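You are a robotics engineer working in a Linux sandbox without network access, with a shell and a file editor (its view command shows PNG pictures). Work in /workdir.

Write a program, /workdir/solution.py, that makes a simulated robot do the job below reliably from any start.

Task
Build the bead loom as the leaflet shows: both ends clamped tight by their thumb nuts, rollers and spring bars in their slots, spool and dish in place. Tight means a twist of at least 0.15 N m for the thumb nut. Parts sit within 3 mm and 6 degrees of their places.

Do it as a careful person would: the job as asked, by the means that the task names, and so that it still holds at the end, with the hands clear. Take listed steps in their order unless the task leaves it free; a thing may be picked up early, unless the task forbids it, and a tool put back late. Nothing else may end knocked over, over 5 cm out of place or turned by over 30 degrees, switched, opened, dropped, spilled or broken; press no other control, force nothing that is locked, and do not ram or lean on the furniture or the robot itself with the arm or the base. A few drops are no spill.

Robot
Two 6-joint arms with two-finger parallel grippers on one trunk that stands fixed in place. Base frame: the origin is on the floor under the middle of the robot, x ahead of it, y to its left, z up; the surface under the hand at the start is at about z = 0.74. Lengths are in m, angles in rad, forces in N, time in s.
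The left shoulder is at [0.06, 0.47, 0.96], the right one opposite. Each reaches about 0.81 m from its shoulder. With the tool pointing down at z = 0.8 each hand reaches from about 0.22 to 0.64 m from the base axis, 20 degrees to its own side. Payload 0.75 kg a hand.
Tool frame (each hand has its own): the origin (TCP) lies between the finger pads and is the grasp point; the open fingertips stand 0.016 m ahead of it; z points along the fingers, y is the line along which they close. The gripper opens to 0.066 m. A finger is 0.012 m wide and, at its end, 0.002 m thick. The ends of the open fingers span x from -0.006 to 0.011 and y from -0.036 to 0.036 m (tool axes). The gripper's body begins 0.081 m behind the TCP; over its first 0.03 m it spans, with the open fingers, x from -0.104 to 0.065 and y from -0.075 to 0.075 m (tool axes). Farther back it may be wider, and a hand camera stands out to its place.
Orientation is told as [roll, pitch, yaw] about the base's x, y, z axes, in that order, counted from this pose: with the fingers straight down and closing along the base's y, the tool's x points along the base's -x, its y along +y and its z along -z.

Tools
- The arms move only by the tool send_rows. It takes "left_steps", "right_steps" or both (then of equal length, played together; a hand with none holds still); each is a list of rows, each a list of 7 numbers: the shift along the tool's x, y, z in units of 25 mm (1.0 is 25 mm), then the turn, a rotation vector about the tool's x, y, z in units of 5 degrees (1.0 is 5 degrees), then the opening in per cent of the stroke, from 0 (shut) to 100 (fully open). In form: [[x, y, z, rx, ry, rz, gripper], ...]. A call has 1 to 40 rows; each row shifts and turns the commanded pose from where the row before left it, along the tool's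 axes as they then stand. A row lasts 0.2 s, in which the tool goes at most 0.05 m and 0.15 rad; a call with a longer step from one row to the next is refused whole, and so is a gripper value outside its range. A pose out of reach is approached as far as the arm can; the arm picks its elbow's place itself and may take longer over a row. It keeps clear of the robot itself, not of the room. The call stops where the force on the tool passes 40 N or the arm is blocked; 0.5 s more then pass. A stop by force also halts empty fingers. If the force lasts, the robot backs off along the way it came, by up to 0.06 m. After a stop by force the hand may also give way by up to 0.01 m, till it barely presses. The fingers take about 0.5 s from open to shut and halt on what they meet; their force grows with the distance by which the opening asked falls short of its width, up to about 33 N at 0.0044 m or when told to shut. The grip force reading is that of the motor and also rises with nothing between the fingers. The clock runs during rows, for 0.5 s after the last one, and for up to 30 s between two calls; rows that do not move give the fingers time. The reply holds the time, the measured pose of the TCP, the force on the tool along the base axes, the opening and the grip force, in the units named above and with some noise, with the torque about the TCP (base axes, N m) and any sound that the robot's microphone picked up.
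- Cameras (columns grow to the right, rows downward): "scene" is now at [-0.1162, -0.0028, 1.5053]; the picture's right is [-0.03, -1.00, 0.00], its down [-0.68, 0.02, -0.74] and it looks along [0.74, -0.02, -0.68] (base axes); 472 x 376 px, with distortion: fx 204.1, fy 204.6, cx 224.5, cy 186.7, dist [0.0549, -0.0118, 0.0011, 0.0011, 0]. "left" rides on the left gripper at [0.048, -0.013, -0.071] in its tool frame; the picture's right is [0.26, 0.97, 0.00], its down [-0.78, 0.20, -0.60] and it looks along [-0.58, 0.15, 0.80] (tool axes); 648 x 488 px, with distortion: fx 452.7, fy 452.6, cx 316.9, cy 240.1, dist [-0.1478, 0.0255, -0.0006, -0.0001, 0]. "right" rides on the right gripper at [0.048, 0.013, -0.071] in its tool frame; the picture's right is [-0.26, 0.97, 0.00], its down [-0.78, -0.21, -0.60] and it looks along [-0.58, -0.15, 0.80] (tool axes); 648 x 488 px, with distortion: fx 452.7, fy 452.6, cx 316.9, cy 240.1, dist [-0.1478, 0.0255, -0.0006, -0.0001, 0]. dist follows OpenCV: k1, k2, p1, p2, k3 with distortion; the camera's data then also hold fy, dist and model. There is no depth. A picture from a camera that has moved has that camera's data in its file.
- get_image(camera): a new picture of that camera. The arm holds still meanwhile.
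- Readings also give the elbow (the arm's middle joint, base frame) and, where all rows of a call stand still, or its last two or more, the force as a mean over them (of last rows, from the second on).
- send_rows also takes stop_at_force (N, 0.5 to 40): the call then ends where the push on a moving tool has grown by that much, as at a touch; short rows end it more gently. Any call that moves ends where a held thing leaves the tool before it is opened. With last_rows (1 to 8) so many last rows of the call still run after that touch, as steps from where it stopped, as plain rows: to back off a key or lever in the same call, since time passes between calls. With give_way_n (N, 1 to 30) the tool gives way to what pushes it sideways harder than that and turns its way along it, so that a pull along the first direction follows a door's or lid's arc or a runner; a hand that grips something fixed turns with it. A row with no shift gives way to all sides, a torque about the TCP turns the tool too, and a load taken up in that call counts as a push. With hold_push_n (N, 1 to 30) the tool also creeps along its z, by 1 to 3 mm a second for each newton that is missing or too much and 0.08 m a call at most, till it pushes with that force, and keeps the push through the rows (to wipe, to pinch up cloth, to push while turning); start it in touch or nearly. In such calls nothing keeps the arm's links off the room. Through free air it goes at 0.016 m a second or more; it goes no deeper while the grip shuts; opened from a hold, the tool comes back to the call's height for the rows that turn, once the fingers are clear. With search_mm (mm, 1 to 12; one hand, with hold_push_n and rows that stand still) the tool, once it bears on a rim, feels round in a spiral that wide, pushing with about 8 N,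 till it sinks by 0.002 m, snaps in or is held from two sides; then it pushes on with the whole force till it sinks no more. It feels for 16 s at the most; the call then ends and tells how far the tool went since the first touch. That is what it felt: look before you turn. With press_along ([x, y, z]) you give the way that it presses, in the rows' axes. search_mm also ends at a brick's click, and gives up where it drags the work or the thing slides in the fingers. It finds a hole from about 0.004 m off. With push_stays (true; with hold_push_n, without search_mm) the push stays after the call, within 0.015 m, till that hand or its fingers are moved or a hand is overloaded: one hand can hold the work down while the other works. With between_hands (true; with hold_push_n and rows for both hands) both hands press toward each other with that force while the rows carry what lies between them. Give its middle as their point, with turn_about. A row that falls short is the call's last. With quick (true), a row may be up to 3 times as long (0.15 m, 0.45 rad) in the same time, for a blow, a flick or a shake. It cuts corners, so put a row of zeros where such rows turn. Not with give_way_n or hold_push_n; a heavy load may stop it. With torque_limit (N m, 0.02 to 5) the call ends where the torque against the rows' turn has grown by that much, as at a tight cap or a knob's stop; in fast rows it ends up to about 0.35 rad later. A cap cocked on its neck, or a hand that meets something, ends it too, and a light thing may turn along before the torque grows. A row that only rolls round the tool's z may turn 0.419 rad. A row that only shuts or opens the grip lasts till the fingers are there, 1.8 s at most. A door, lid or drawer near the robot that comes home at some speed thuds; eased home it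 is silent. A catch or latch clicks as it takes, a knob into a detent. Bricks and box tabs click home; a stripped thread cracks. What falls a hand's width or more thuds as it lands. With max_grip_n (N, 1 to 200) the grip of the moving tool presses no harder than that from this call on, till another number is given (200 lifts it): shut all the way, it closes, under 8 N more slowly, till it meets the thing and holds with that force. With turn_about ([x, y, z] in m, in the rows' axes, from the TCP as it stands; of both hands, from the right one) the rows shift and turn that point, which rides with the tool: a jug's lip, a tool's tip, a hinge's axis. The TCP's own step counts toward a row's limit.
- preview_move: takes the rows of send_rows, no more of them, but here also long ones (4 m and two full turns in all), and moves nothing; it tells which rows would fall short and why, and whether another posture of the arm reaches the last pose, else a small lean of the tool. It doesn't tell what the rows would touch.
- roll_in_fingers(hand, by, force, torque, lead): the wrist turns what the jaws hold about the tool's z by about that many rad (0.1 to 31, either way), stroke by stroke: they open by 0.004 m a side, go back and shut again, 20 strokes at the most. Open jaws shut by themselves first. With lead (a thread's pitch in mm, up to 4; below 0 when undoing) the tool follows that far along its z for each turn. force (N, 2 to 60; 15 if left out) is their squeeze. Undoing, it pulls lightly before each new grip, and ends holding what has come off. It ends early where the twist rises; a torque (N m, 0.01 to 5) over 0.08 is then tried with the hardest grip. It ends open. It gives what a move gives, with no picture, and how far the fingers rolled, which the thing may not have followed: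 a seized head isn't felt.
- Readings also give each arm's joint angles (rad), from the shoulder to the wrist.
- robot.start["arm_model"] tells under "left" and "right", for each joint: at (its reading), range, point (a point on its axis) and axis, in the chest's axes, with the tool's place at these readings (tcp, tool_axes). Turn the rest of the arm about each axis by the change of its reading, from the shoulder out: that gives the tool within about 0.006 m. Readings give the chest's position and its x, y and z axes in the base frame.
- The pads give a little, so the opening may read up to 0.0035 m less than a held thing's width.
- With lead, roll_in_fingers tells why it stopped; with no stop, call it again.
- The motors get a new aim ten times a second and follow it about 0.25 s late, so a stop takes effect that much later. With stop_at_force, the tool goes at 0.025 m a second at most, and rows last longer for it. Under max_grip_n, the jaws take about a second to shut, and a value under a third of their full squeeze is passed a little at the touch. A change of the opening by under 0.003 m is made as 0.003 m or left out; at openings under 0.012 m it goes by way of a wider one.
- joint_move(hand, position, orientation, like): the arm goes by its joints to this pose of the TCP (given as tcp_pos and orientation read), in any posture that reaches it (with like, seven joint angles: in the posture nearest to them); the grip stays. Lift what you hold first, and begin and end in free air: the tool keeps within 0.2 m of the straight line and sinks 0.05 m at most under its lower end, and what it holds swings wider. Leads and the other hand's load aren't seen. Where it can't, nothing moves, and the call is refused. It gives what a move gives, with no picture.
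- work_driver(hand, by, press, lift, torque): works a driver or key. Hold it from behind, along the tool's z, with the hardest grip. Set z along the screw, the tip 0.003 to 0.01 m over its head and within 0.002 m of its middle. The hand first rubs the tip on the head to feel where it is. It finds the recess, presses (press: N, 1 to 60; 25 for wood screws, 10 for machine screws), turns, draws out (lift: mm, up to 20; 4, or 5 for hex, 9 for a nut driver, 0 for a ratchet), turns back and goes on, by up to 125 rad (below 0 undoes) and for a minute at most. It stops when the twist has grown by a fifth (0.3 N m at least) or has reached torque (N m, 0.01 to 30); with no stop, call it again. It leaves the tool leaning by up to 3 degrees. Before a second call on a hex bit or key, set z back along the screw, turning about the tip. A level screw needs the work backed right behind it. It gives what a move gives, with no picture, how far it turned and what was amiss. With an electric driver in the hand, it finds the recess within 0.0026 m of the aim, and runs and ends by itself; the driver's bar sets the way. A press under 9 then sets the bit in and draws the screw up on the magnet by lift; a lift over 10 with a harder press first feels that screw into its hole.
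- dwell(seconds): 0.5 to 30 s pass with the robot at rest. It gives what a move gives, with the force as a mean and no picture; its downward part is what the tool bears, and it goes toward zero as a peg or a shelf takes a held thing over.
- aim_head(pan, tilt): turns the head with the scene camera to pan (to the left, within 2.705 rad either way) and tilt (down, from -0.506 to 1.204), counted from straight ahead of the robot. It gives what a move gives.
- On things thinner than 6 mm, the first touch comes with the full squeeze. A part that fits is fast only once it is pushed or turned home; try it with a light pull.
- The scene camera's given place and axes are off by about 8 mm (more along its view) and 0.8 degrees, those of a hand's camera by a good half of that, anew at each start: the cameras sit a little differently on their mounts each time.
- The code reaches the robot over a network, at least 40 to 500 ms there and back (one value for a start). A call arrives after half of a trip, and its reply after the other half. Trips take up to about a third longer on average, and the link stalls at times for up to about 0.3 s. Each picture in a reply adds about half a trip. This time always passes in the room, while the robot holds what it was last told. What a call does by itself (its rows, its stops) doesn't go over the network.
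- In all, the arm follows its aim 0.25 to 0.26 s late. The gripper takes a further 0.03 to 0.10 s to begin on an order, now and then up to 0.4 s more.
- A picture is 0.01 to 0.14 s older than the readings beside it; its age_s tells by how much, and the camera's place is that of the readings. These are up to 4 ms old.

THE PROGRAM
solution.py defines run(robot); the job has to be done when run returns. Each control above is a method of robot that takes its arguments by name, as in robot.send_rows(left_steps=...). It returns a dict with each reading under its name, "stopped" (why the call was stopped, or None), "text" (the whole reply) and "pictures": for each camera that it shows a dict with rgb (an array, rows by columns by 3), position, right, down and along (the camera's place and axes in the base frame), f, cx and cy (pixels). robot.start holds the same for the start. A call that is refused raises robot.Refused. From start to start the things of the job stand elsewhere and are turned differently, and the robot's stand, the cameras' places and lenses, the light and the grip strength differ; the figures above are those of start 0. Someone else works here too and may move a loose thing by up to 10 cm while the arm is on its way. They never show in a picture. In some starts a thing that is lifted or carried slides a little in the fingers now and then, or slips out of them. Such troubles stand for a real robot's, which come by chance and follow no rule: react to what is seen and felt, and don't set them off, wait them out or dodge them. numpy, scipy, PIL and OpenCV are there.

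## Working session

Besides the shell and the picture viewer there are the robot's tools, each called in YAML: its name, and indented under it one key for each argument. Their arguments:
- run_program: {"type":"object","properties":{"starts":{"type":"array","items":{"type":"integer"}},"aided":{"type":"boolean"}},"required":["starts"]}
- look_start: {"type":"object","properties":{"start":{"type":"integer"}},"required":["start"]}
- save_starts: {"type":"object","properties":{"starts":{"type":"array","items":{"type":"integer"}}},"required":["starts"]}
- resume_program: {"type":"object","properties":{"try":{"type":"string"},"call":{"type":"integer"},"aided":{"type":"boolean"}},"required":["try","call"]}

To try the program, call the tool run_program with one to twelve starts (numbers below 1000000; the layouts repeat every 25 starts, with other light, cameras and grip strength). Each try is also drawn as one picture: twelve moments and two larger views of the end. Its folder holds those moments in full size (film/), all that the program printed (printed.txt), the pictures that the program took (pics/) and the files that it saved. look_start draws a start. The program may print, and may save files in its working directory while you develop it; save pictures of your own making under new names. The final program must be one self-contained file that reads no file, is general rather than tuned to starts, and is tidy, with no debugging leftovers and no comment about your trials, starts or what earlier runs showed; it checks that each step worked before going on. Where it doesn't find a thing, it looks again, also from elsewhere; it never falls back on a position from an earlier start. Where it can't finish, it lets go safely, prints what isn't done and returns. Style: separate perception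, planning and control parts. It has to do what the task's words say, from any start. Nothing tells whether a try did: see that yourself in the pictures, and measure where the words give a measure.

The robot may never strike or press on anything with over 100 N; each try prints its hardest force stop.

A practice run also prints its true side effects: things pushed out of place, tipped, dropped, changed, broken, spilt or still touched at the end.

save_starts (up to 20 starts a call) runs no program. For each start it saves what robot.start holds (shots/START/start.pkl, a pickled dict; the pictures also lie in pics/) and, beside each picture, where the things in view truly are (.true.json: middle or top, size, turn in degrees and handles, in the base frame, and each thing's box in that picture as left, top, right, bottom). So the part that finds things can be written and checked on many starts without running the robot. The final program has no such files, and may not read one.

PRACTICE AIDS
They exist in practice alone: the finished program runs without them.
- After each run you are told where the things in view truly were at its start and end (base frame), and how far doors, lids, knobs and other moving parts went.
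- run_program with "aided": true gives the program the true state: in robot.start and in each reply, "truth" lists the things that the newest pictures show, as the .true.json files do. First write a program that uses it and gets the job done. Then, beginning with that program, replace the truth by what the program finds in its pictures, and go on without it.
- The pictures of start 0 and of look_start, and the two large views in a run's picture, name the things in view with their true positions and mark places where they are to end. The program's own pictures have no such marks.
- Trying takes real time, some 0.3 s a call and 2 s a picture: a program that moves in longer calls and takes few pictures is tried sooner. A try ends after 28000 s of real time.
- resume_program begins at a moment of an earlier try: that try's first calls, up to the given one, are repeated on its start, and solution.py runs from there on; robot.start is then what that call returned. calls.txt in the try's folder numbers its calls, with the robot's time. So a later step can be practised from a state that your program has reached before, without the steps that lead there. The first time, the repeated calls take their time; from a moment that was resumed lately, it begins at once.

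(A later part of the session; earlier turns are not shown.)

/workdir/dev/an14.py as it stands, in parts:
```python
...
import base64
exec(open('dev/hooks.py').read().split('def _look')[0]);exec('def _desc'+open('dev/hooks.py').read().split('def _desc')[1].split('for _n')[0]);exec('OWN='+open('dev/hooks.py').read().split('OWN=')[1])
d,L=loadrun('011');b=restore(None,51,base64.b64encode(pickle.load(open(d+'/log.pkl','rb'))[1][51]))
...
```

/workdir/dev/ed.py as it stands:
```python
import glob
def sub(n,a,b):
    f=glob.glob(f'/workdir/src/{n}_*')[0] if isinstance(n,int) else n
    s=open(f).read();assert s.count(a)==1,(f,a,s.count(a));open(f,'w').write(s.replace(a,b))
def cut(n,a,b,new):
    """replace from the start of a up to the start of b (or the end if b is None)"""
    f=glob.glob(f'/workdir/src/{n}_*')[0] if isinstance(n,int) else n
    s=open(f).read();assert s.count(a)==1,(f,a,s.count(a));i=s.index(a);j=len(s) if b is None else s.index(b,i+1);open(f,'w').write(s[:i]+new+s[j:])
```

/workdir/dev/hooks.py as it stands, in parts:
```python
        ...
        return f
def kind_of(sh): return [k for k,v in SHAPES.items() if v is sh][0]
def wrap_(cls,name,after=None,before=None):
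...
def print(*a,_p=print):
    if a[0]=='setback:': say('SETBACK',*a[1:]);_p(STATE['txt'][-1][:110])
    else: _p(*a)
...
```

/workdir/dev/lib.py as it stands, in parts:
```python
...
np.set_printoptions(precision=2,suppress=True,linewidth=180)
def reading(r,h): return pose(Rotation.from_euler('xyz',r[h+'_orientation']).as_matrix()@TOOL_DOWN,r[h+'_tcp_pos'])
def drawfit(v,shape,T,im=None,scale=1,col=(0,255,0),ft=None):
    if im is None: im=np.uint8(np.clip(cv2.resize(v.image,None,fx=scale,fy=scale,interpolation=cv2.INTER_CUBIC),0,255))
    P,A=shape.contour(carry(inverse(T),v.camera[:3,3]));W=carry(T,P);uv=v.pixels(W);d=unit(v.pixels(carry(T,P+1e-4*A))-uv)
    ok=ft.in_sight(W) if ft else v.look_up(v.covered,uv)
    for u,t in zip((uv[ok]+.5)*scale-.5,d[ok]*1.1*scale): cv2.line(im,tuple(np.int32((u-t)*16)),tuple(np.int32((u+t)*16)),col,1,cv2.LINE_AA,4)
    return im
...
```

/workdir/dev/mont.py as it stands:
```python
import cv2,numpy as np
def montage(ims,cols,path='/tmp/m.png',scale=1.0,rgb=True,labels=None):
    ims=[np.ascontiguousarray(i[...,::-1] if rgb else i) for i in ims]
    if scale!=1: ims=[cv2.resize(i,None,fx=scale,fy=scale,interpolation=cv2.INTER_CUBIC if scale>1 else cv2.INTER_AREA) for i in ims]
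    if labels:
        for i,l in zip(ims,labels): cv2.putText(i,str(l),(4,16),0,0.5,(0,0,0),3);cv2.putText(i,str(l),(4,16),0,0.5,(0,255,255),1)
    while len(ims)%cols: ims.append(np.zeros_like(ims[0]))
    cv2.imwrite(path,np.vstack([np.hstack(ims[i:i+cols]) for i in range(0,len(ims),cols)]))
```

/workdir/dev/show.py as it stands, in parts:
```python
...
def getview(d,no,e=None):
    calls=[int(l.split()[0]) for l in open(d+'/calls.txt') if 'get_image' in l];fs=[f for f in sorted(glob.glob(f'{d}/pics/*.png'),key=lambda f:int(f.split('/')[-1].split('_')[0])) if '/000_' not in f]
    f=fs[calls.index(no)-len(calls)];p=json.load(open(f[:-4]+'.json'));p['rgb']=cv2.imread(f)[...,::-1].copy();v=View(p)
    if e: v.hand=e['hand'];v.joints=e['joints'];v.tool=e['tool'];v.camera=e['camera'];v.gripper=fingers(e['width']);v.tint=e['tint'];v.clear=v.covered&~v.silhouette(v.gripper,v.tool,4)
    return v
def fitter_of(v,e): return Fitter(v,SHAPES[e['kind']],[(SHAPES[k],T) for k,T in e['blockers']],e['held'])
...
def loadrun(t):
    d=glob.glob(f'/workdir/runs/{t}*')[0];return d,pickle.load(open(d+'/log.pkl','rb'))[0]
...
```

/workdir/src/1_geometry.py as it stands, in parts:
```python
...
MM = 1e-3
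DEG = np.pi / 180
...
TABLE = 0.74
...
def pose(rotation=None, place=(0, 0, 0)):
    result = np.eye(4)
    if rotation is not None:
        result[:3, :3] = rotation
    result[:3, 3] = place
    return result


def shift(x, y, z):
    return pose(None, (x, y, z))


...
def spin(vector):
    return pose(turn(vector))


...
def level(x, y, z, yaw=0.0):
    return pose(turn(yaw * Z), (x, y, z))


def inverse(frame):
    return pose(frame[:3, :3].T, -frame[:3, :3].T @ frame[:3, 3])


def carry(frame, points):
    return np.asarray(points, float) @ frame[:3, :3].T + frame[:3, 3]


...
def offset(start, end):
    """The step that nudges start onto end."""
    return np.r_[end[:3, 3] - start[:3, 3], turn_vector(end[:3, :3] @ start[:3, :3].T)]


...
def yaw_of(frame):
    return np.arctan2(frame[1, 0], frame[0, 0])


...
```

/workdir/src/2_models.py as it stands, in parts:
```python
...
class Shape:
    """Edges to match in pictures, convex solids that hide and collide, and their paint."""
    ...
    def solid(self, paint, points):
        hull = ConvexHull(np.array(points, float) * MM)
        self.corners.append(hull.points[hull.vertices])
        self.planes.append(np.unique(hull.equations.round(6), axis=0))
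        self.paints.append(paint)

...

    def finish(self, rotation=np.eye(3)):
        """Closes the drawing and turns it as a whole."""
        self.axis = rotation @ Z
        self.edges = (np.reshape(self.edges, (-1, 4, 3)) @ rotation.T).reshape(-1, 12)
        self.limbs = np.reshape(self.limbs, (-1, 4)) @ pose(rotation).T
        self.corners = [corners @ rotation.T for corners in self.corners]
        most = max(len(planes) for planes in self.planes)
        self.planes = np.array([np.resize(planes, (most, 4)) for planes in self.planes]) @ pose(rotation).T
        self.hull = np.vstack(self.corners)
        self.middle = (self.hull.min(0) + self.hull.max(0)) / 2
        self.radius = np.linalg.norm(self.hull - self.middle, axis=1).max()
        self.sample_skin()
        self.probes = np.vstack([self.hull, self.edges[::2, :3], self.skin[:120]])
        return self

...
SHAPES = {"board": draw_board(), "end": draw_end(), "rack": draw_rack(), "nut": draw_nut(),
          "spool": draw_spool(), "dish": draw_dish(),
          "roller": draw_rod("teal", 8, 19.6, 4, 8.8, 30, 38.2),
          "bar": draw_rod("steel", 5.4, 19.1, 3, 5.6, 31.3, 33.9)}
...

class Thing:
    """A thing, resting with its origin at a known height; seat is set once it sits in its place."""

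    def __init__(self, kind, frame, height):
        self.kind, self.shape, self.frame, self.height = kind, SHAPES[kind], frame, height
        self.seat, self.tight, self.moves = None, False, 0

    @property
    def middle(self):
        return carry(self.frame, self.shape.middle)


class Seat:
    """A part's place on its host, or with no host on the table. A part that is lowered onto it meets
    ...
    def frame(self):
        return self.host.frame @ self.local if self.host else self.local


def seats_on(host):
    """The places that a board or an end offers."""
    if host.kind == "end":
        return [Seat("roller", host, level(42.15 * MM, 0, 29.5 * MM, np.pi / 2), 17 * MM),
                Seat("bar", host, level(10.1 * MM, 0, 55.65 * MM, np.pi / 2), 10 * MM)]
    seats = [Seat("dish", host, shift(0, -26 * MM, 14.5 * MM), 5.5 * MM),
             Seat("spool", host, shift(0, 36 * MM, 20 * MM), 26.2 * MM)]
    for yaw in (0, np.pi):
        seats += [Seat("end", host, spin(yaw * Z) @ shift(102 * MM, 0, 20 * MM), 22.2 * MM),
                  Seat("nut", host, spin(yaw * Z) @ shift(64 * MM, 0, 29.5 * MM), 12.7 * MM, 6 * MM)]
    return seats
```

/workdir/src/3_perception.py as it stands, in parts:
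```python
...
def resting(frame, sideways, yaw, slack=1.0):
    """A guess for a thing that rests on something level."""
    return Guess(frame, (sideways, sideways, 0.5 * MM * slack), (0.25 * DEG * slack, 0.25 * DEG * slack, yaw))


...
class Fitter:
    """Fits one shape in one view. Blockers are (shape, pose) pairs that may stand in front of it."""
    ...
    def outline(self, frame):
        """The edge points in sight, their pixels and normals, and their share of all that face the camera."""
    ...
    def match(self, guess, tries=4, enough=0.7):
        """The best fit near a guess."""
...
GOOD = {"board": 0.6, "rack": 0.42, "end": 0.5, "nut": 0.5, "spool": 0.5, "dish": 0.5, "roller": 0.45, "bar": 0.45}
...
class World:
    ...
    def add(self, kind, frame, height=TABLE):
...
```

View /tmp/m.png

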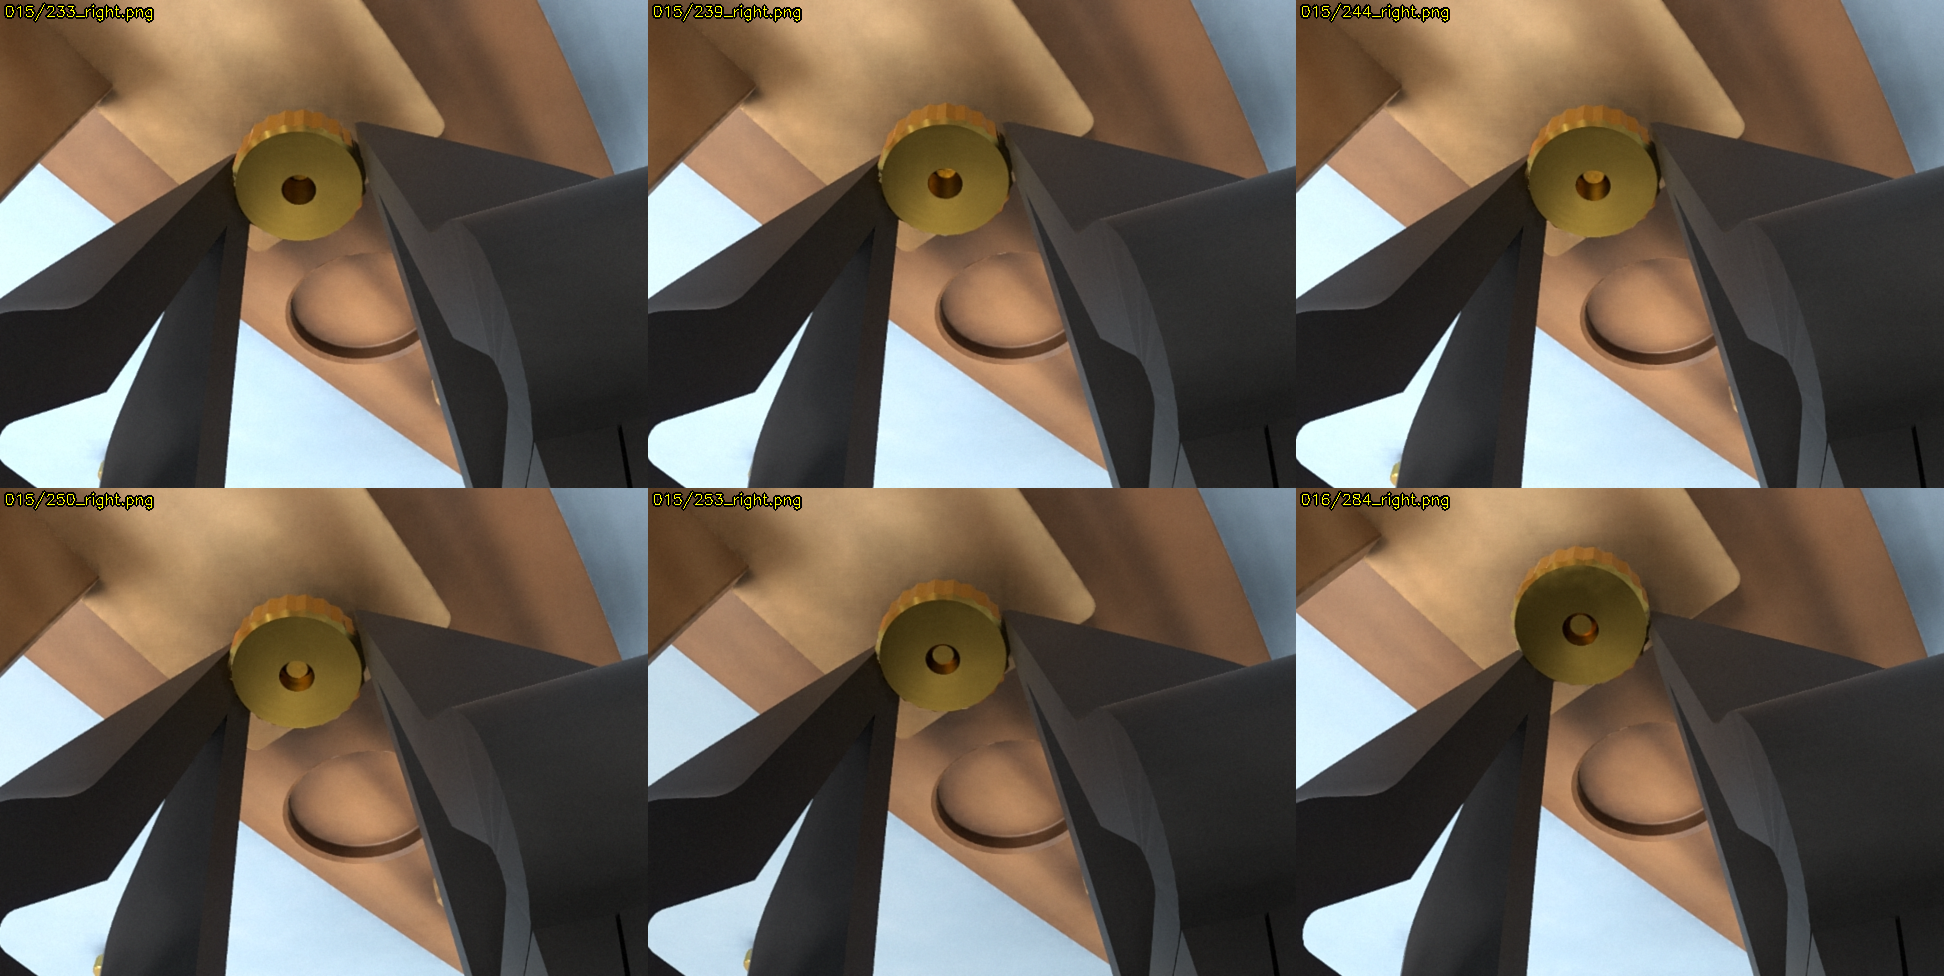

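```bash
cd /workdir; L(){ awk -v a=$2 -v b=$3 '$1>=a && $1<=b' runs/$1/log.txt | cut -c1-135; }; L 018_start1 396 403; echo; L 018_start3 257 275 | grep -v " go "; echo; L 018_start4 447 468; echo; L 018_start5 291 306| grep -v " go "; python dev/show.py 018_start1 403; cp /tmp/m.png /tmp/a.png; python dev/show.py 018_start3 275; cp /tmp/m.png /tmp/b.png
```

```text
396 609s   go r [ 523.37 -326.49  791.28] err [-2.78 -2.06 -2.23 -0.6   0.47 -0.27] F [-10.2, -5.0, 2.0] w61.9
397 610s   go r [ 523.92 -333.95  782.24] err [ 1.1  -0.37  2.65  0.09 -0.21 -0.29] F [15.0, 6.5, -5.1] w61.9
398 611s   go r [ 521.8  -338.56  774.04] err [ 1.06  0.73  3.12  0.06 -0.32 -0.18] F [15.0, 6.7, -6.0] w61.9
399 612s   go r [ 519.16 -342.28  765.72] err [-0.6  -0.3  -1.1   0.11 -0.04  0.01] F [-3.3, -2.0, 2.3] w61.9
400 614s   grip 0.0 -> 48.7 33.4 [ 519.45 -342.58  765.13]
400 614s LIFT right dish[ 518.3 -346.1  739.6]
401 616s   go r [ 520.75 -342.32  796.91] err [ 1.29  0.25  1.78  0.09 -0.32 -0.08] F [12.5, 5.7, -5.8] w48.7
401 616s BRING right dish[364.6 142.5 755.3]
402 624s   go r [333.42 167.71 825.92] err [-3.94  3.17 -0.38  0.03 -0.04  0.24] F [-1.3, -0.3, 2.4] w48.7
403 624s   fit 403 dish held m0.50 e0.50 p0.83 s0.97 [ 0.94 -0.25 -0.82  0.2  -1.3  -0.13]
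403 624s   fit 403 board  m0.56 e0.75 p0.94 s0.16 [ 0.28 -0.21  0.94  0.24  0.11  0.14]
403 624s   fit 403 board  m0.56 e0.79 p0.95 s0.12 [ 0.34 -0.04  0.76 -0.07 -0.13 -0.21]
403 624s SETBACK the board isn't where it was
403 624s RECOVER

257 400s   fit 257 board  m0.92 e0.93 p0.80 s0.47 [ 0.57  1.86  0.61  0.18  0.03 -0.17]
257 400s   fit 257 spool  m0.78 e0.78 p0.90 s1.00 [ 0.25 -0.02  0.64 -0.01 -1.09 -0.  ]
257 400s CHECKPOINT
257 400s CARRY_OUT right dish[ 735.7 -215.9  740.9]->dish[408.4  22.2 755. ] cost 2.3 lean 45
257 400s TAKE right dish[ 735.7 -215.9  740.9] 
259 407s   fit 259 dish  m0.74 e0.74 p0.80 s1.00 [-1.18  1.01  1.41  0.26 -0.72 -0.  ]
259 407s SETBACK no room to grip the dish
259 407s RECOVER
261 410s   grip 66.0 -> 65.9 0.0 [ 674.49 -228.52  793.25]
263 413s joint_move {'hand': 'right'} stopped: None 
263 413s CHECKPOINT
263 413s CARRY_OUT right dish[ 734.5 -214.9  741.4]->dish[408.4  22.2 755. ] cost 2.6 lean 50
263 413s TAKE right dish[ 734.5 -214.9  741.4] 
265 420s   fit 265 dish  m0.76 e0.76 p0.73 s1.00 [-0.52  0.09  1.76  0.01 -0.94 -0.03]
272 430s   grip 0.0 -> 47.8 26.4 [ 728.   -216.02  766.52]
272 430s LIFT right dish[ 734.  -214.8  741.8]
273 431s BRING right dish[408.4  22.2 755. ]
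275 441s   fit 275 dish held m0.61 e0.61 p0.91 s0.98 [ 0.98 -0.4   0.38 -0.27 -1.36  0.3 ]
275 441s   fit 275 board  m0.60 e0.74 p0.87 s0.21 [-1.19  2.84  0.13  0.74 -0.54 -2.62]
275 441s   fit 275 board  m0.57 e0.70 p0.88 s0.22 [-1.48  5.27 -0.88  1.22 -0.71 -3.75]
275 441s SETBACK the board isn't where it was
275 441s RECOVER

447 609s   go r [416.42  27.01 811.55] err [-4.94 -0.94 -7.63 -1.02  0.78  0.54] F [-6.9, -7.1, 2.2] w48.8
448 609s   fit 448 dish held m0.58 e0.58 p0.85 s1.00 [-0.2  -0.18 -0.12  0.03 -1.6  -0.02]
448 609s   fit 448 board  m0.67 e0.76 p0.79 s0.29 [ 0.2   0.42  1.05  0.11  0.63 -0.13]
449 612s   go r [446.38  56.1  808.27] err [ 1.97  1.79  4.42  0.45 -0.57  0.06] F [-7.2, -7.8, 2.6] w48.8
450 612s   go r [452.53  53.7  799.93] err [-0.02  0.11  2.88  0.28 -0.06  0.04] F [-9.1, -10.3, 1.4] w48.8
451 612s   fit 451 dish held m0.55 e0.55 p0.88 s1.00 [-0.01 -0.04 -0.05 -0.1   0.08  0.07]
451 612s INSERT right dish[453.9  57.9 754.5] 
452 613s   go r [456.02  55.31 792.36] err [ 3.57  1.72  2.35  0.43 -0.5  -0.39] F [-8.5, -9.8, 2.5] w48.8
453 614s   go r [451.79  51.99 786.36] err [-0.66 -1.6  -3.65 -0.4   0.2   0.24] F [5.8, 6.1, 1.2] w48.8
454 616s   go r [453.34  53.66 781.91] err [ 0.89  0.07  4.55  0.15 -0.33  0.12] F [-0.5, -1.8, 6.8] w48.8
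455 616s   go r [453.51  53.75 781.77] err [ 1.06  0.16  5.76  0.38 -0.04 -0.16] F [-11.1, -12.7, 12.6] w48.8
455 616s RELEASE right dish[454.5  58.3 755. ]
457 618s   grip 61.8 -> 61.8 0.1 [452.88  55.03 782.1 ]
458 620s   go r [446.97  34.83 810.3 ] err [-2.25  0.8  -3.02  0.22  0.52  0.5 ] F [8.1, 10.7, -5.5] w61.8
458 620s CONFIRM right dish[453.9  57.9 754.5]
459 622s   go r [440.96  -1.36 851.26] err [-0.06  2.24  2.44  0.28 -0.2   0.08] F [1.7, 0.6, -5.3] w65.8
460 622s   fit 460 board  m0.74 e0.78 p0.73 s0.40 [-1.24 -2.48  1.27  0.7   0.87  0.26]
460 622s   fit 460 dish  m0.60 e0.60 p0.81 s0.82 [-0.22 -1.97  5.65  0.53  4.9  -3.31]
461 626s   go r [399.54  40.48 890.29] err [-0.33  5.07  5.56  0.88 -0.3   1.05] F [-1.7, -3.2, 1.7] w65.8
462 626s   fit 462 board  m0.35 e0.39 p0.78 s0.32 [-3.1   3.27 -0.26 -0.37 -0.15  0.47]
464 636s   go r [448.69  30.26 842.18] err [-0.76  0.06 -1.43  0.41  0.15 -0.71] F [1.6, 1.5, 2.4] w65.8
465 636s   fit 465 board  m0.48 e0.58 p0.63 s0.23 [ 5.16  0.9   0.51 -0.22 -0.08  0.42]
465 636s SETBACK the dish isn't in its place
465 636s RECOVER
467 638s   grip 66.0 -> 65.8 0.1 [448.27  30.16 841.09]
468 639s   go r [448.3   29.98 871.64] err [ 0.03 -0.18  1.64 -0.23  0.11  0.13] F [0.5, 0.9, -4.1] w65.8

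292 458s   fit 292 board  m0.76 e0.84 p0.85 s0.34 [ 0.64  0.29 -0.11 -0.1  -0.04  0.04]
292 458s   fit 292 dish  m0.89 e0.89 p0.82 s0.81 [-0.14 -0.57  0.3  -0.24 -0.02  0.01]
292 458s INSPECT
294 461s   fit 294 board  m0.82 e0.83 p0.74 s0.48 [-0.21 -0.91 -0.12 -0.31  0.04  0.1 ]
294 461s   fit 294 end  m0.65 e0.65 p0.89 s0.71 [-0.59 -0.11  0.4   0.71 -0.2   0.31]
294 461s   fit 294 spool  m0.84 e0.84 p0.80 s1.00 [ 1.21  0.75 -1.39  0.99 -0.88  0.02]
294 461s   fit 294 dish  m0.96 e0.96 p0.78 s0.82 [ 0.15 -0.39  0.86  0.64 -0.66  0.02]
294 461s   fit 294 bar  m0.63 e0.67 p0.57 s0.85 [-0.16 -0.74 -0.25  0.9   0.58  0.34]
294 461s   fit 294 roller  m0.84 e0.90 p0.61 s0.39 [-1.28 -0.34 -3.9   1.49  1.03  0.16]
294 461s CONFIRM right roller[275.5 -36.2 790. ]
296 463s   fit 296 end  m0.64 e0.64 p0.91 s0.82 [-0.56  0.23  0.83  0.32 -0.19  0.44]
296 463s   fit 296 roller  m0.69 e0.84 p0.48 s0.78 [ 0.06 -1.98  1.08  2.55  1.54  0.86]
299 469s   fit 299 board  m0.76 e0.95 p0.57 s0.27 [ 3.99  0.77 -0.13  0.02 -0.28 -0.06]
299 469s   fit 299 end  m0.59 e0.59 p0.83 s0.85 [-0.58  1.89  2.55 -1.65  1.49  0.21]
299 469s CONFIRM left end[480.7  93.3 760.4]
301 472s   fit 301 board  m0.59 e0.82 p0.52 s0.23 [ 0.84  0.93  1.59 -0.61 -0.68  0.89]
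303 475s   fit 303 board  m0.76 e0.87 p0.59 s0.33 [-0.18  1.28  3.26  0.23 -0.71  1.  ]
303 475s   fit 303 end  m0.39 e0.39 p0.80 s0.83 [0.19 2.38 0.44 0.57 4.53 0.24]
305 479s   fit 305 board  m0.50 e0.61 p0.48 s0.49 [ 4.26  4.15  7.65 -2.28 -0.96  1.49]
305 479s SETBACK the end isn't in its place
305 479s RECOVER
```

```bash
cd /workdir; cat > dev/multi.py <<'E'
"""multi.py TRY:no TRY:no ...: overlays from several runs"""
from show import *
ims=[];lab=[];sc=1
for a in sys.argv[1:]:
    if a[0]=='x': sc=float(a[1:]);continue
    t,ns=a.split(':');d,L=loadrun(t)
    for no in map(int,ns.split(',')):
        E=[e for e in L if e['tag']=='fit' and e['no']==no];v=getview(d,no,E[0] if E else None);im=np.uint8(np.clip(cv2.resize(v.image,None,fx=sc,fy=sc,interpolation=cv2.INTER_CUBIC),0,255))
        for e in sorted(E,key=lambda e:e['merit']):
            if e['merit']>.45 or e['merit']==max(x['merit'] for x in E if x['kind']==e['kind']):
                v.camera=e['camera'];drawfit(v,SHAPES[e['kind']],e['frame'],im,sc,(0,255,0) if e['merit']>GOOD[e['kind']] else (255,0,0),fitter_of(v,e))
        ims.append(im);lab.append(f'{t}:{no}')
n=len(ims);cols=1 if n==1 else 2 if n<=4 else 3 if n<=9 else 4
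montage(ims,cols,labels=lab,scale=min(1,2100/(cols*ims[0].shape[1])))
E
python dev/multi.py 018_start1:403 018_start3:275 018_start4:460,462,465,64 018_start5:301,303,305
```

```text
(no output)
```

View /tmp/m.png

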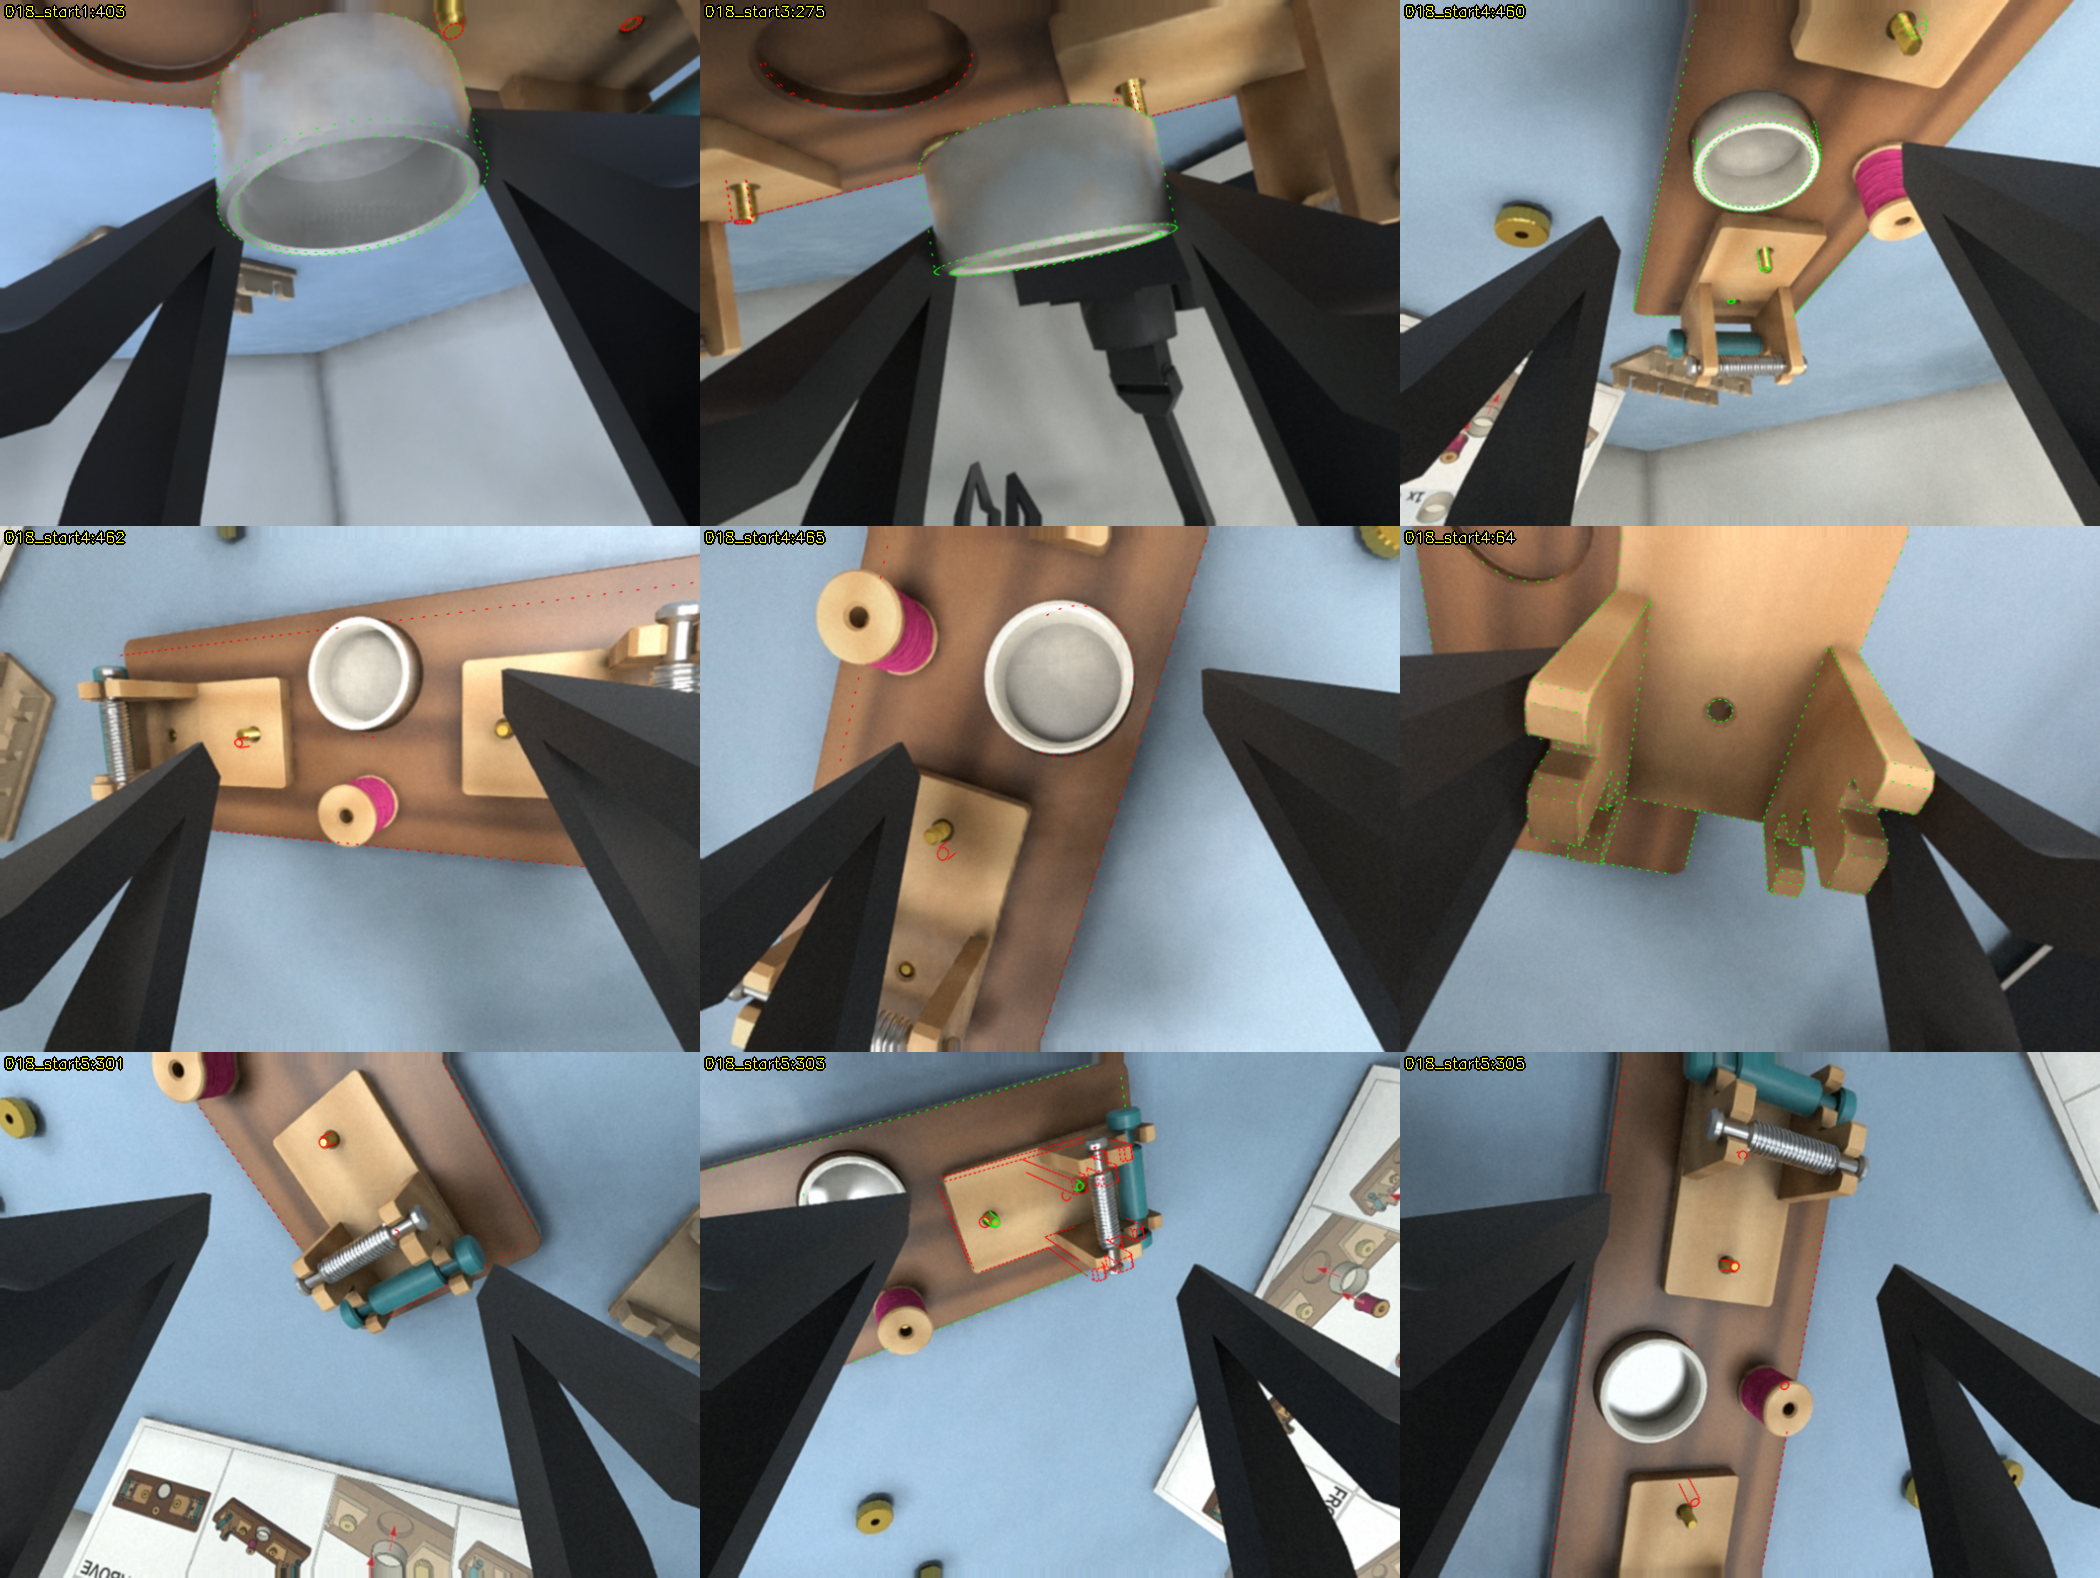

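```bash
cd /workdir/dev; python - <<'E'
from ed import *
sub(2,'''    def finish(self, rotation''','''    def add(self, other, frame):
        """Takes in a finished upright drawing at this pose."""
        edges = other.edges.reshape(-1, 4, 3) @ frame[:3, :3].T
        edges[:, 0] += frame[:3, 3]
        self.edges += list(edges.reshape(-1, 12))
        self.limbs += list(np.c_[carry(frame, other.limbs[:, :3]), other.limbs[:, 3]])
        for paint, corners in zip(other.paints, other.corners):
            self.solid(paint, carry(frame, corners) / MM)

    def finish(self, rotation''')
sub(2,'''class Thing:''','''def end_place(side):
    """Where an end sits on the board, on side 0 or 1."""
    return spin(side * np.pi * Z) @ shift(102 * MM, 0, 20 * MM)


@functools.lru_cache(None)
def draw_loom(sides):
    """The board with its ends mounted on these sides."""
    shape = Shape(5.0)
    shape.add(SHAPES["board"], np.eye(4))
    for side in sides:
        shape.add(SHAPES["end"], end_place(side))
    return shape.finish()


class Thing:''')
cut(2,'    seats = [Seat("dish"',None,'''    seats = [Seat("dish", host, shift(0, -26 * MM, 13 * MM), 7 * MM),
             Seat("spool", host, shift(0, 36 * MM, 20 * MM), 26.2 * MM)]
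    for side in (0, 1):
        seats += [Seat("end", host, end_place(side), 22.2 * MM),
                  Seat("nut", host, end_place(side) @ shift(-38 * MM, 0, 9.5 * MM), 12.7 * MM, 6 * MM)]
    return seats
''')
sub('hooks.py',"def kind_of(sh): return [k for k,v in SHAPES.items() if v is sh][0]","""LOOMS={'loom'+''.join(map(str,s)):draw_loom(s) for s in[(),(0,),(1,),(0,1)]}
def kind_of(sh): return [k for k,v in {**SHAPES,**LOOMS}.items() if v is sh][0]""")
sub('lib.py',"def reading(","LOOMS={'loom'+''.join(map(str,s)):draw_loom(s) for s in[(),(0,),(1,),(0,1)]};SHAPES.update(LOOMS);GOOD.update({k:.5 for k in LOOMS})\ndef reading(")
E
cat > an15.py <<'E'
from show import *
t=sys.argv[1];d,L=loadrun(t);first=int(sys.argv[2]);U=np.r_[[MM]*3,[DEG]*3];out=[]
done=set();B=None
for e in L:
    if e['tag']!='fit' or e['no']<first or e['no'] in done or e['held']: continue
    bs=[T for k,T in e['blockers'] if k=='board']
    T=e['guess'] if e['kind']=='board' else bs[0] if bs else None
    if T is None or (e['kind'] not in('board','end')): continue
    done.add(e['no']);v=getview(d,e['no'],e)
    f=Fitter(v,SHAPES['loom01'],[(SHAPES[k],X_) for k,X_ in e['blockers'] if k not in('board','end')])
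    t0=time.time();T=level(*T[:2,3],TABLE,yaw_of(T));m=f.match(resting(T,4*MM,2*DEG,5),enough=.6)
    if B is None: B=m.frame
    c=carry(m.frame,f.outline(m.frame)[0].mean(0));l=carry(inverse(m.frame),c)
    print(e['no'],e['hand'][0],'m%.2f e%.2f p%.2f s%.2f'%(m.merit,m.edges,m.paint,m.sight),'near',(l*1e3).round(),'d',(c-carry(level(*B[:2,3],TABLE,yaw_of(B)),l))*1e3,offset(level(*B[:2,3],TABLE,yaw_of(B)),m.frame)[3:]/DEG,'q',v.joints,'%.1fs'%(time.time()-t0))
    if m.merit>.55: B=B if 0 else B
E
python an15.py 018_start5 156 | head -40
```

```text
156 l m0.80 e0.81 p0.89 s0.46 near [-111.   -2.   48.] d [0.12 0.06 0.5 ] [-0.07  0.14 -0.  ] q [-0.78  1.1   0.41 -0.02  1.67 -1.34] 0.2s
166 l m0.64 e0.74 p0.94 s0.28 near [84. 10. 42.] d [ 0.27 -0.56  0.63] [0.09 0.05 0.14] q [-1.23  0.95  0.92  0.17  1.23 -0.27] 0.3s
178 l m0.81 e0.81 p0.79 s0.56 near [86. -0. 44.] d [ 0.35 -1.11  0.82] [-0.23 -0.14  0.36] q [-1.3   0.78  1.11  0.19  1.21 -0.37] 0.2s
188 l m0.72 e0.84 p0.84 s0.26 near [-94.   2.  44.] d [-0.09 -0.14  0.11] [ 0.04  0.11 -0.19] q [-0.6   1.    0.81 -0.23  1.3   0.45] 0.2s
200 l m0.82 e0.84 p0.79 s0.45 near [-105.    3.   50.] d [ 0.09 -0.1  -0.11] [-0.07 -0.04 -0.24] q [-0.55  0.92  0.84 -0.21  1.38  0.5 ] 0.2s
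211 l m0.63 e0.69 p0.89 s0.35 near [75.  7. 40.] d [-0.04 -0.54  0.98] [-0.15 -0.09  0.28] q [-1.1   0.98  0.78 -0.02  1.41 -0.08] 0.2s
222 l m0.81 e0.81 p0.86 s0.57 near [70. -2. 44.] d [-0.09 -0.22  0.78] [ 0.02  0.09 -0.04] q [-1.12  0.87  0.81 -0.03  1.52 -0.13] 0.2s
233 l m0.68 e0.78 p0.71 s0.29 near [-96.   2.  45.] d [-0.06 -0.14 -0.05] [-0.05  0.19 -0.21] q [-0.7   1.1   0.56 -0.02  1.52  0.31] 0.2s
245 l m0.75 e0.77 p0.66 s0.45 near [-94.   1.  48.] d [0.28 0.1  0.33] [-0.2   0.27  0.27] q [-0.7   0.92  0.74 -0.02  1.52  0.3 ] 0.2s
256 r m0.55 e0.65 p0.92 s0.24 near [-85.   6.  46.] d [-0.61  0.19 -0.33] [ 0.25 -0.08 -0.05] q [0.95 1.07 0.66 0.   1.22 0.06] 1.7s
269 r m0.68 e0.71 p0.77 s0.43 near [-87.   4.  41.] d [-0.11  0.38  0.09] [ 0.2  -0.18 -0.11] q [0.94 0.91 0.94 0.01 1.12 0.05] 0.2s
280 r m0.49 e0.62 p0.86 s0.19 near [-93.   5.  40.] d [-0.79  0.    0.47] [0.08 0.16 0.27] q [ 0.94  1.25  0.46  0.13  1.1  -0.33] 1.5s
292 r m0.63 e0.72 p0.89 s0.29 near [-69. -12.  37.] d [-0.27  0.68  0.24] [ 0.19 -0.28 -0.22] q [ 0.98  0.87  1.1   0.14  0.86 -0.33] 0.2s
294 r m0.69 e0.69 p0.80 s0.62 near [27. -6. 46.] d [-0.5   0.03  0.11] [-0.   -0.23 -0.11] q [ 1.02  0.75  0.98  0.01  1.4  -0.34] 0.2s
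296 r m0.65 e0.65 p0.79 s0.59 near [67. -5. 46.] d [-0.52  0.36  0.22] [ 0.1  -0.25 -0.14] q [ 1.1   0.61  1.34  0.    1.17 -0.26] 0.2s
299 l m0.77 e0.81 p0.65 s0.41 near [-102.   -1.   49.] d [ 0.2  -0.4   0.13] [-0.15  0.26  0.21] q [-0.62  0.65  1.2  -0.38  1.26 -0.15] 0.2s
301 l m0.73 e0.76 p0.68 s0.43 near [-111.   -2.   49.] d [ 0.18 -0.44  0.06] [-0.15  0.11  0.27] q [-0.56  0.78  1.05 -0.38  1.29 -0.1 ] 0.2s
303 l m0.75 e0.78 p0.67 s0.43 near [-101.   -4.   47.] d [ 0.09 -0.21  0.02] [-0.07  0.14  0.14] q [-0.97  0.86  0.85  0.39  1.56  0.45] 0.2s
305 l m0.67 e0.70 p0.60 s0.48 near [-62.  -1.  42.] d [ 0.11 -0.34  0.65] [-0.    0.35 -0.26] q [-0.97  0.65  1.44  0.7   0.89  1.15] 0.2s
311 l m0.76 e0.80 p0.58 s0.91 near [-6. -3. 48.] d [-0.02 -0.02  0.69] [ 0.11  0.32 -0.15] q [-0.9   0.39  1.51  0.39  1.08  1.07] 0.2s
313 l m0.69 e0.77 p0.54 s0.70 near [-38.  -2.  41.] d [-0.   -0.05  0.93] [-0.03  0.42 -0.11] q [-0.82  0.93  0.81  0.24  1.43  1.59] 0.2s
315 l m0.59 e0.74 p0.46 s0.49 near [-113.   -2.   47.] d [ 0.11 -0.24 -0.14] [-0.02  0.15  0.25] q [-0.53  0.84  0.86 -0.46  1.53 -0.52] 1.4s
317 l m0.61 e0.75 p0.48 s0.81 near [-3. -3. 45.] d [-0.04 -0.12  0.32] [-0.01  0.26 -0.06] q [-0.76  0.4   1.52 -0.34  0.7  -2.04] 0.8s
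319 l m0.00 e0.00 p0.00 s0.00 near [nan nan nan] d [nan nan nan] [ 0.    0.   -2.02] q [-0.52 -0.24  2.2  -0.27  0.62 -2.19] 0.1s
321 l m0.69 e0.71 p0.63 s0.47 near [-114.    1.   48.] d [0.14 0.2  0.18] [-0.11  0.41  0.31] q [-0.79  0.84  0.75  0.18  1.31 -2.22] 1.0s
323 l m0.47 e0.52 p0.56 s0.49 near [-108.    2.   47.] d [ 4.12  1.32 -2.35] [-0.54  1.69 -1.75] q [ 0.11  0.6   1.26 -0.65  1.08 -2.32] 1.5s
325 l m0.66 e0.84 p0.83 s0.19 near [-76.   9.  41.] d [ 1.   -0.85 -0.11] [ 0.19  0.43 -0.09] q [-1.27  0.2   1.71  0.26  1.03 -2.44] 0.2s
327 l m0.00 e0.00 p0.00 s0.00 near [nan nan nan] d [nan nan nan] [ 0.    0.   -2.02] q [-0.35  0.05  1.8  -0.2   1.52 -0.66] 0.1s
329 l m0.69 e0.76 p0.61 s0.35 near [-132.   -5.   46.] d [ 0.28 -0.43 -0.28] [-0.09 -0.18  0.35] q [-0.49  0.68  1.21 -0.18  0.87  1.3 ] 0.4s
331 l m0.64 e0.74 p0.67 s0.27 near [83. 20. 43.] d [ 0.33 -0.14  0.16] [-0.14  0.16  0.05] q [-1.26  0.95  0.67  0.59  1.64  0.93] 0.3s
334 r m0.34 e0.60 p0.54 s0.07 near [ 4. 35. 30.] d [-2.09  2.93  0.29] [-0.57 -0.41 -1.33] q [ 0.62  0.05  1.84  0.01  1.25 -0.04] 1.3s
336 r m0.40 e0.81 p0.71 s0.03 near [-20.  48.  21.] d [ 5.27  4.46 -1.4 ] [-0.78 -0.22  0.16] q [ 0.57  0.75  0.85  0.01  1.53 -0.09] 1.2s
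338 r m0.00 e0.00 p0.00 s0.00 near [nan nan nan] d [nan nan nan] [ 0.    0.   -7.44] q [-0.04  0.87  0.75  0.6   1.68  0.82] 0.1s
340 r m0.25 e0.25 p0.71 s0.71 near [64. -1. 43.] d [9.1  2.6  4.34] [-1.11  0.68 -1.98] q [ 1.36  0.67  1.11 -0.38  1.82 -0.11] 1.4s
342 r m0.00 e0.00 p0.00 s0.00 near [-38.  60.  20.] d [-0.61 -9.53  0.  ] [ 0.    0.   -7.44] q [ 1.27 -0.25  2.25 -0.55  1.45 -0.38] 0.1s
344 r m0.25 e0.25 p0.70 s0.53 near [-96.   5.  45.] d [ 3.99 -5.33  4.13] [ 1.39  0.5  -3.91] q [ 0.85  0.88  0.75 -0.51  1.14 -1.52] 1.5s
351 l m0.27 e0.33 p0.48 s0.76 near [-39.  -9.  46.] d [ 4.79 -5.02  2.67] [ 0.75  0.48 -3.63] q [-0.61  0.27  1.75 -0.03  0.54  2.63] 1.6s
353 l m0.68 e0.68 p0.61 s0.54 near [-57.  -4.  43.] d [ 0.75 -0.52  1.94] [ 0.81  0.61 -0.13] q [-0.85  0.51  1.72  0.72  0.52  1.46] 1.2s
355 l m0.77 e0.78 p0.80 s0.49 near [-106.   -3.   48.] d [ 0.   -0.23  0.3 ] [ 0.34 -0.08  0.15] q [-0.62  0.39  1.71 -0.43  0.77  0.04] 1.0s
357 l m0.77 e0.77 p0.72 s0.67 near [ 7. -5. 43.] d [ 0.16 -0.75  0.91] [-0.03 -0.07  0.04] q [-1.29  0.68  1.22  0.43  1.31 -0.77] 0.9s/workdir/dev/an15.py:13: RuntimeWarning: Mean of empty slice.
  c=carry(m.frame,f.outline(m.frame)[0].mean(0));l=carry(inverse(m.frame),c)
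numpy/_core/_methods.py:136: RuntimeWarning: invalid value encountered in divide
  ret = um.true_divide(
```

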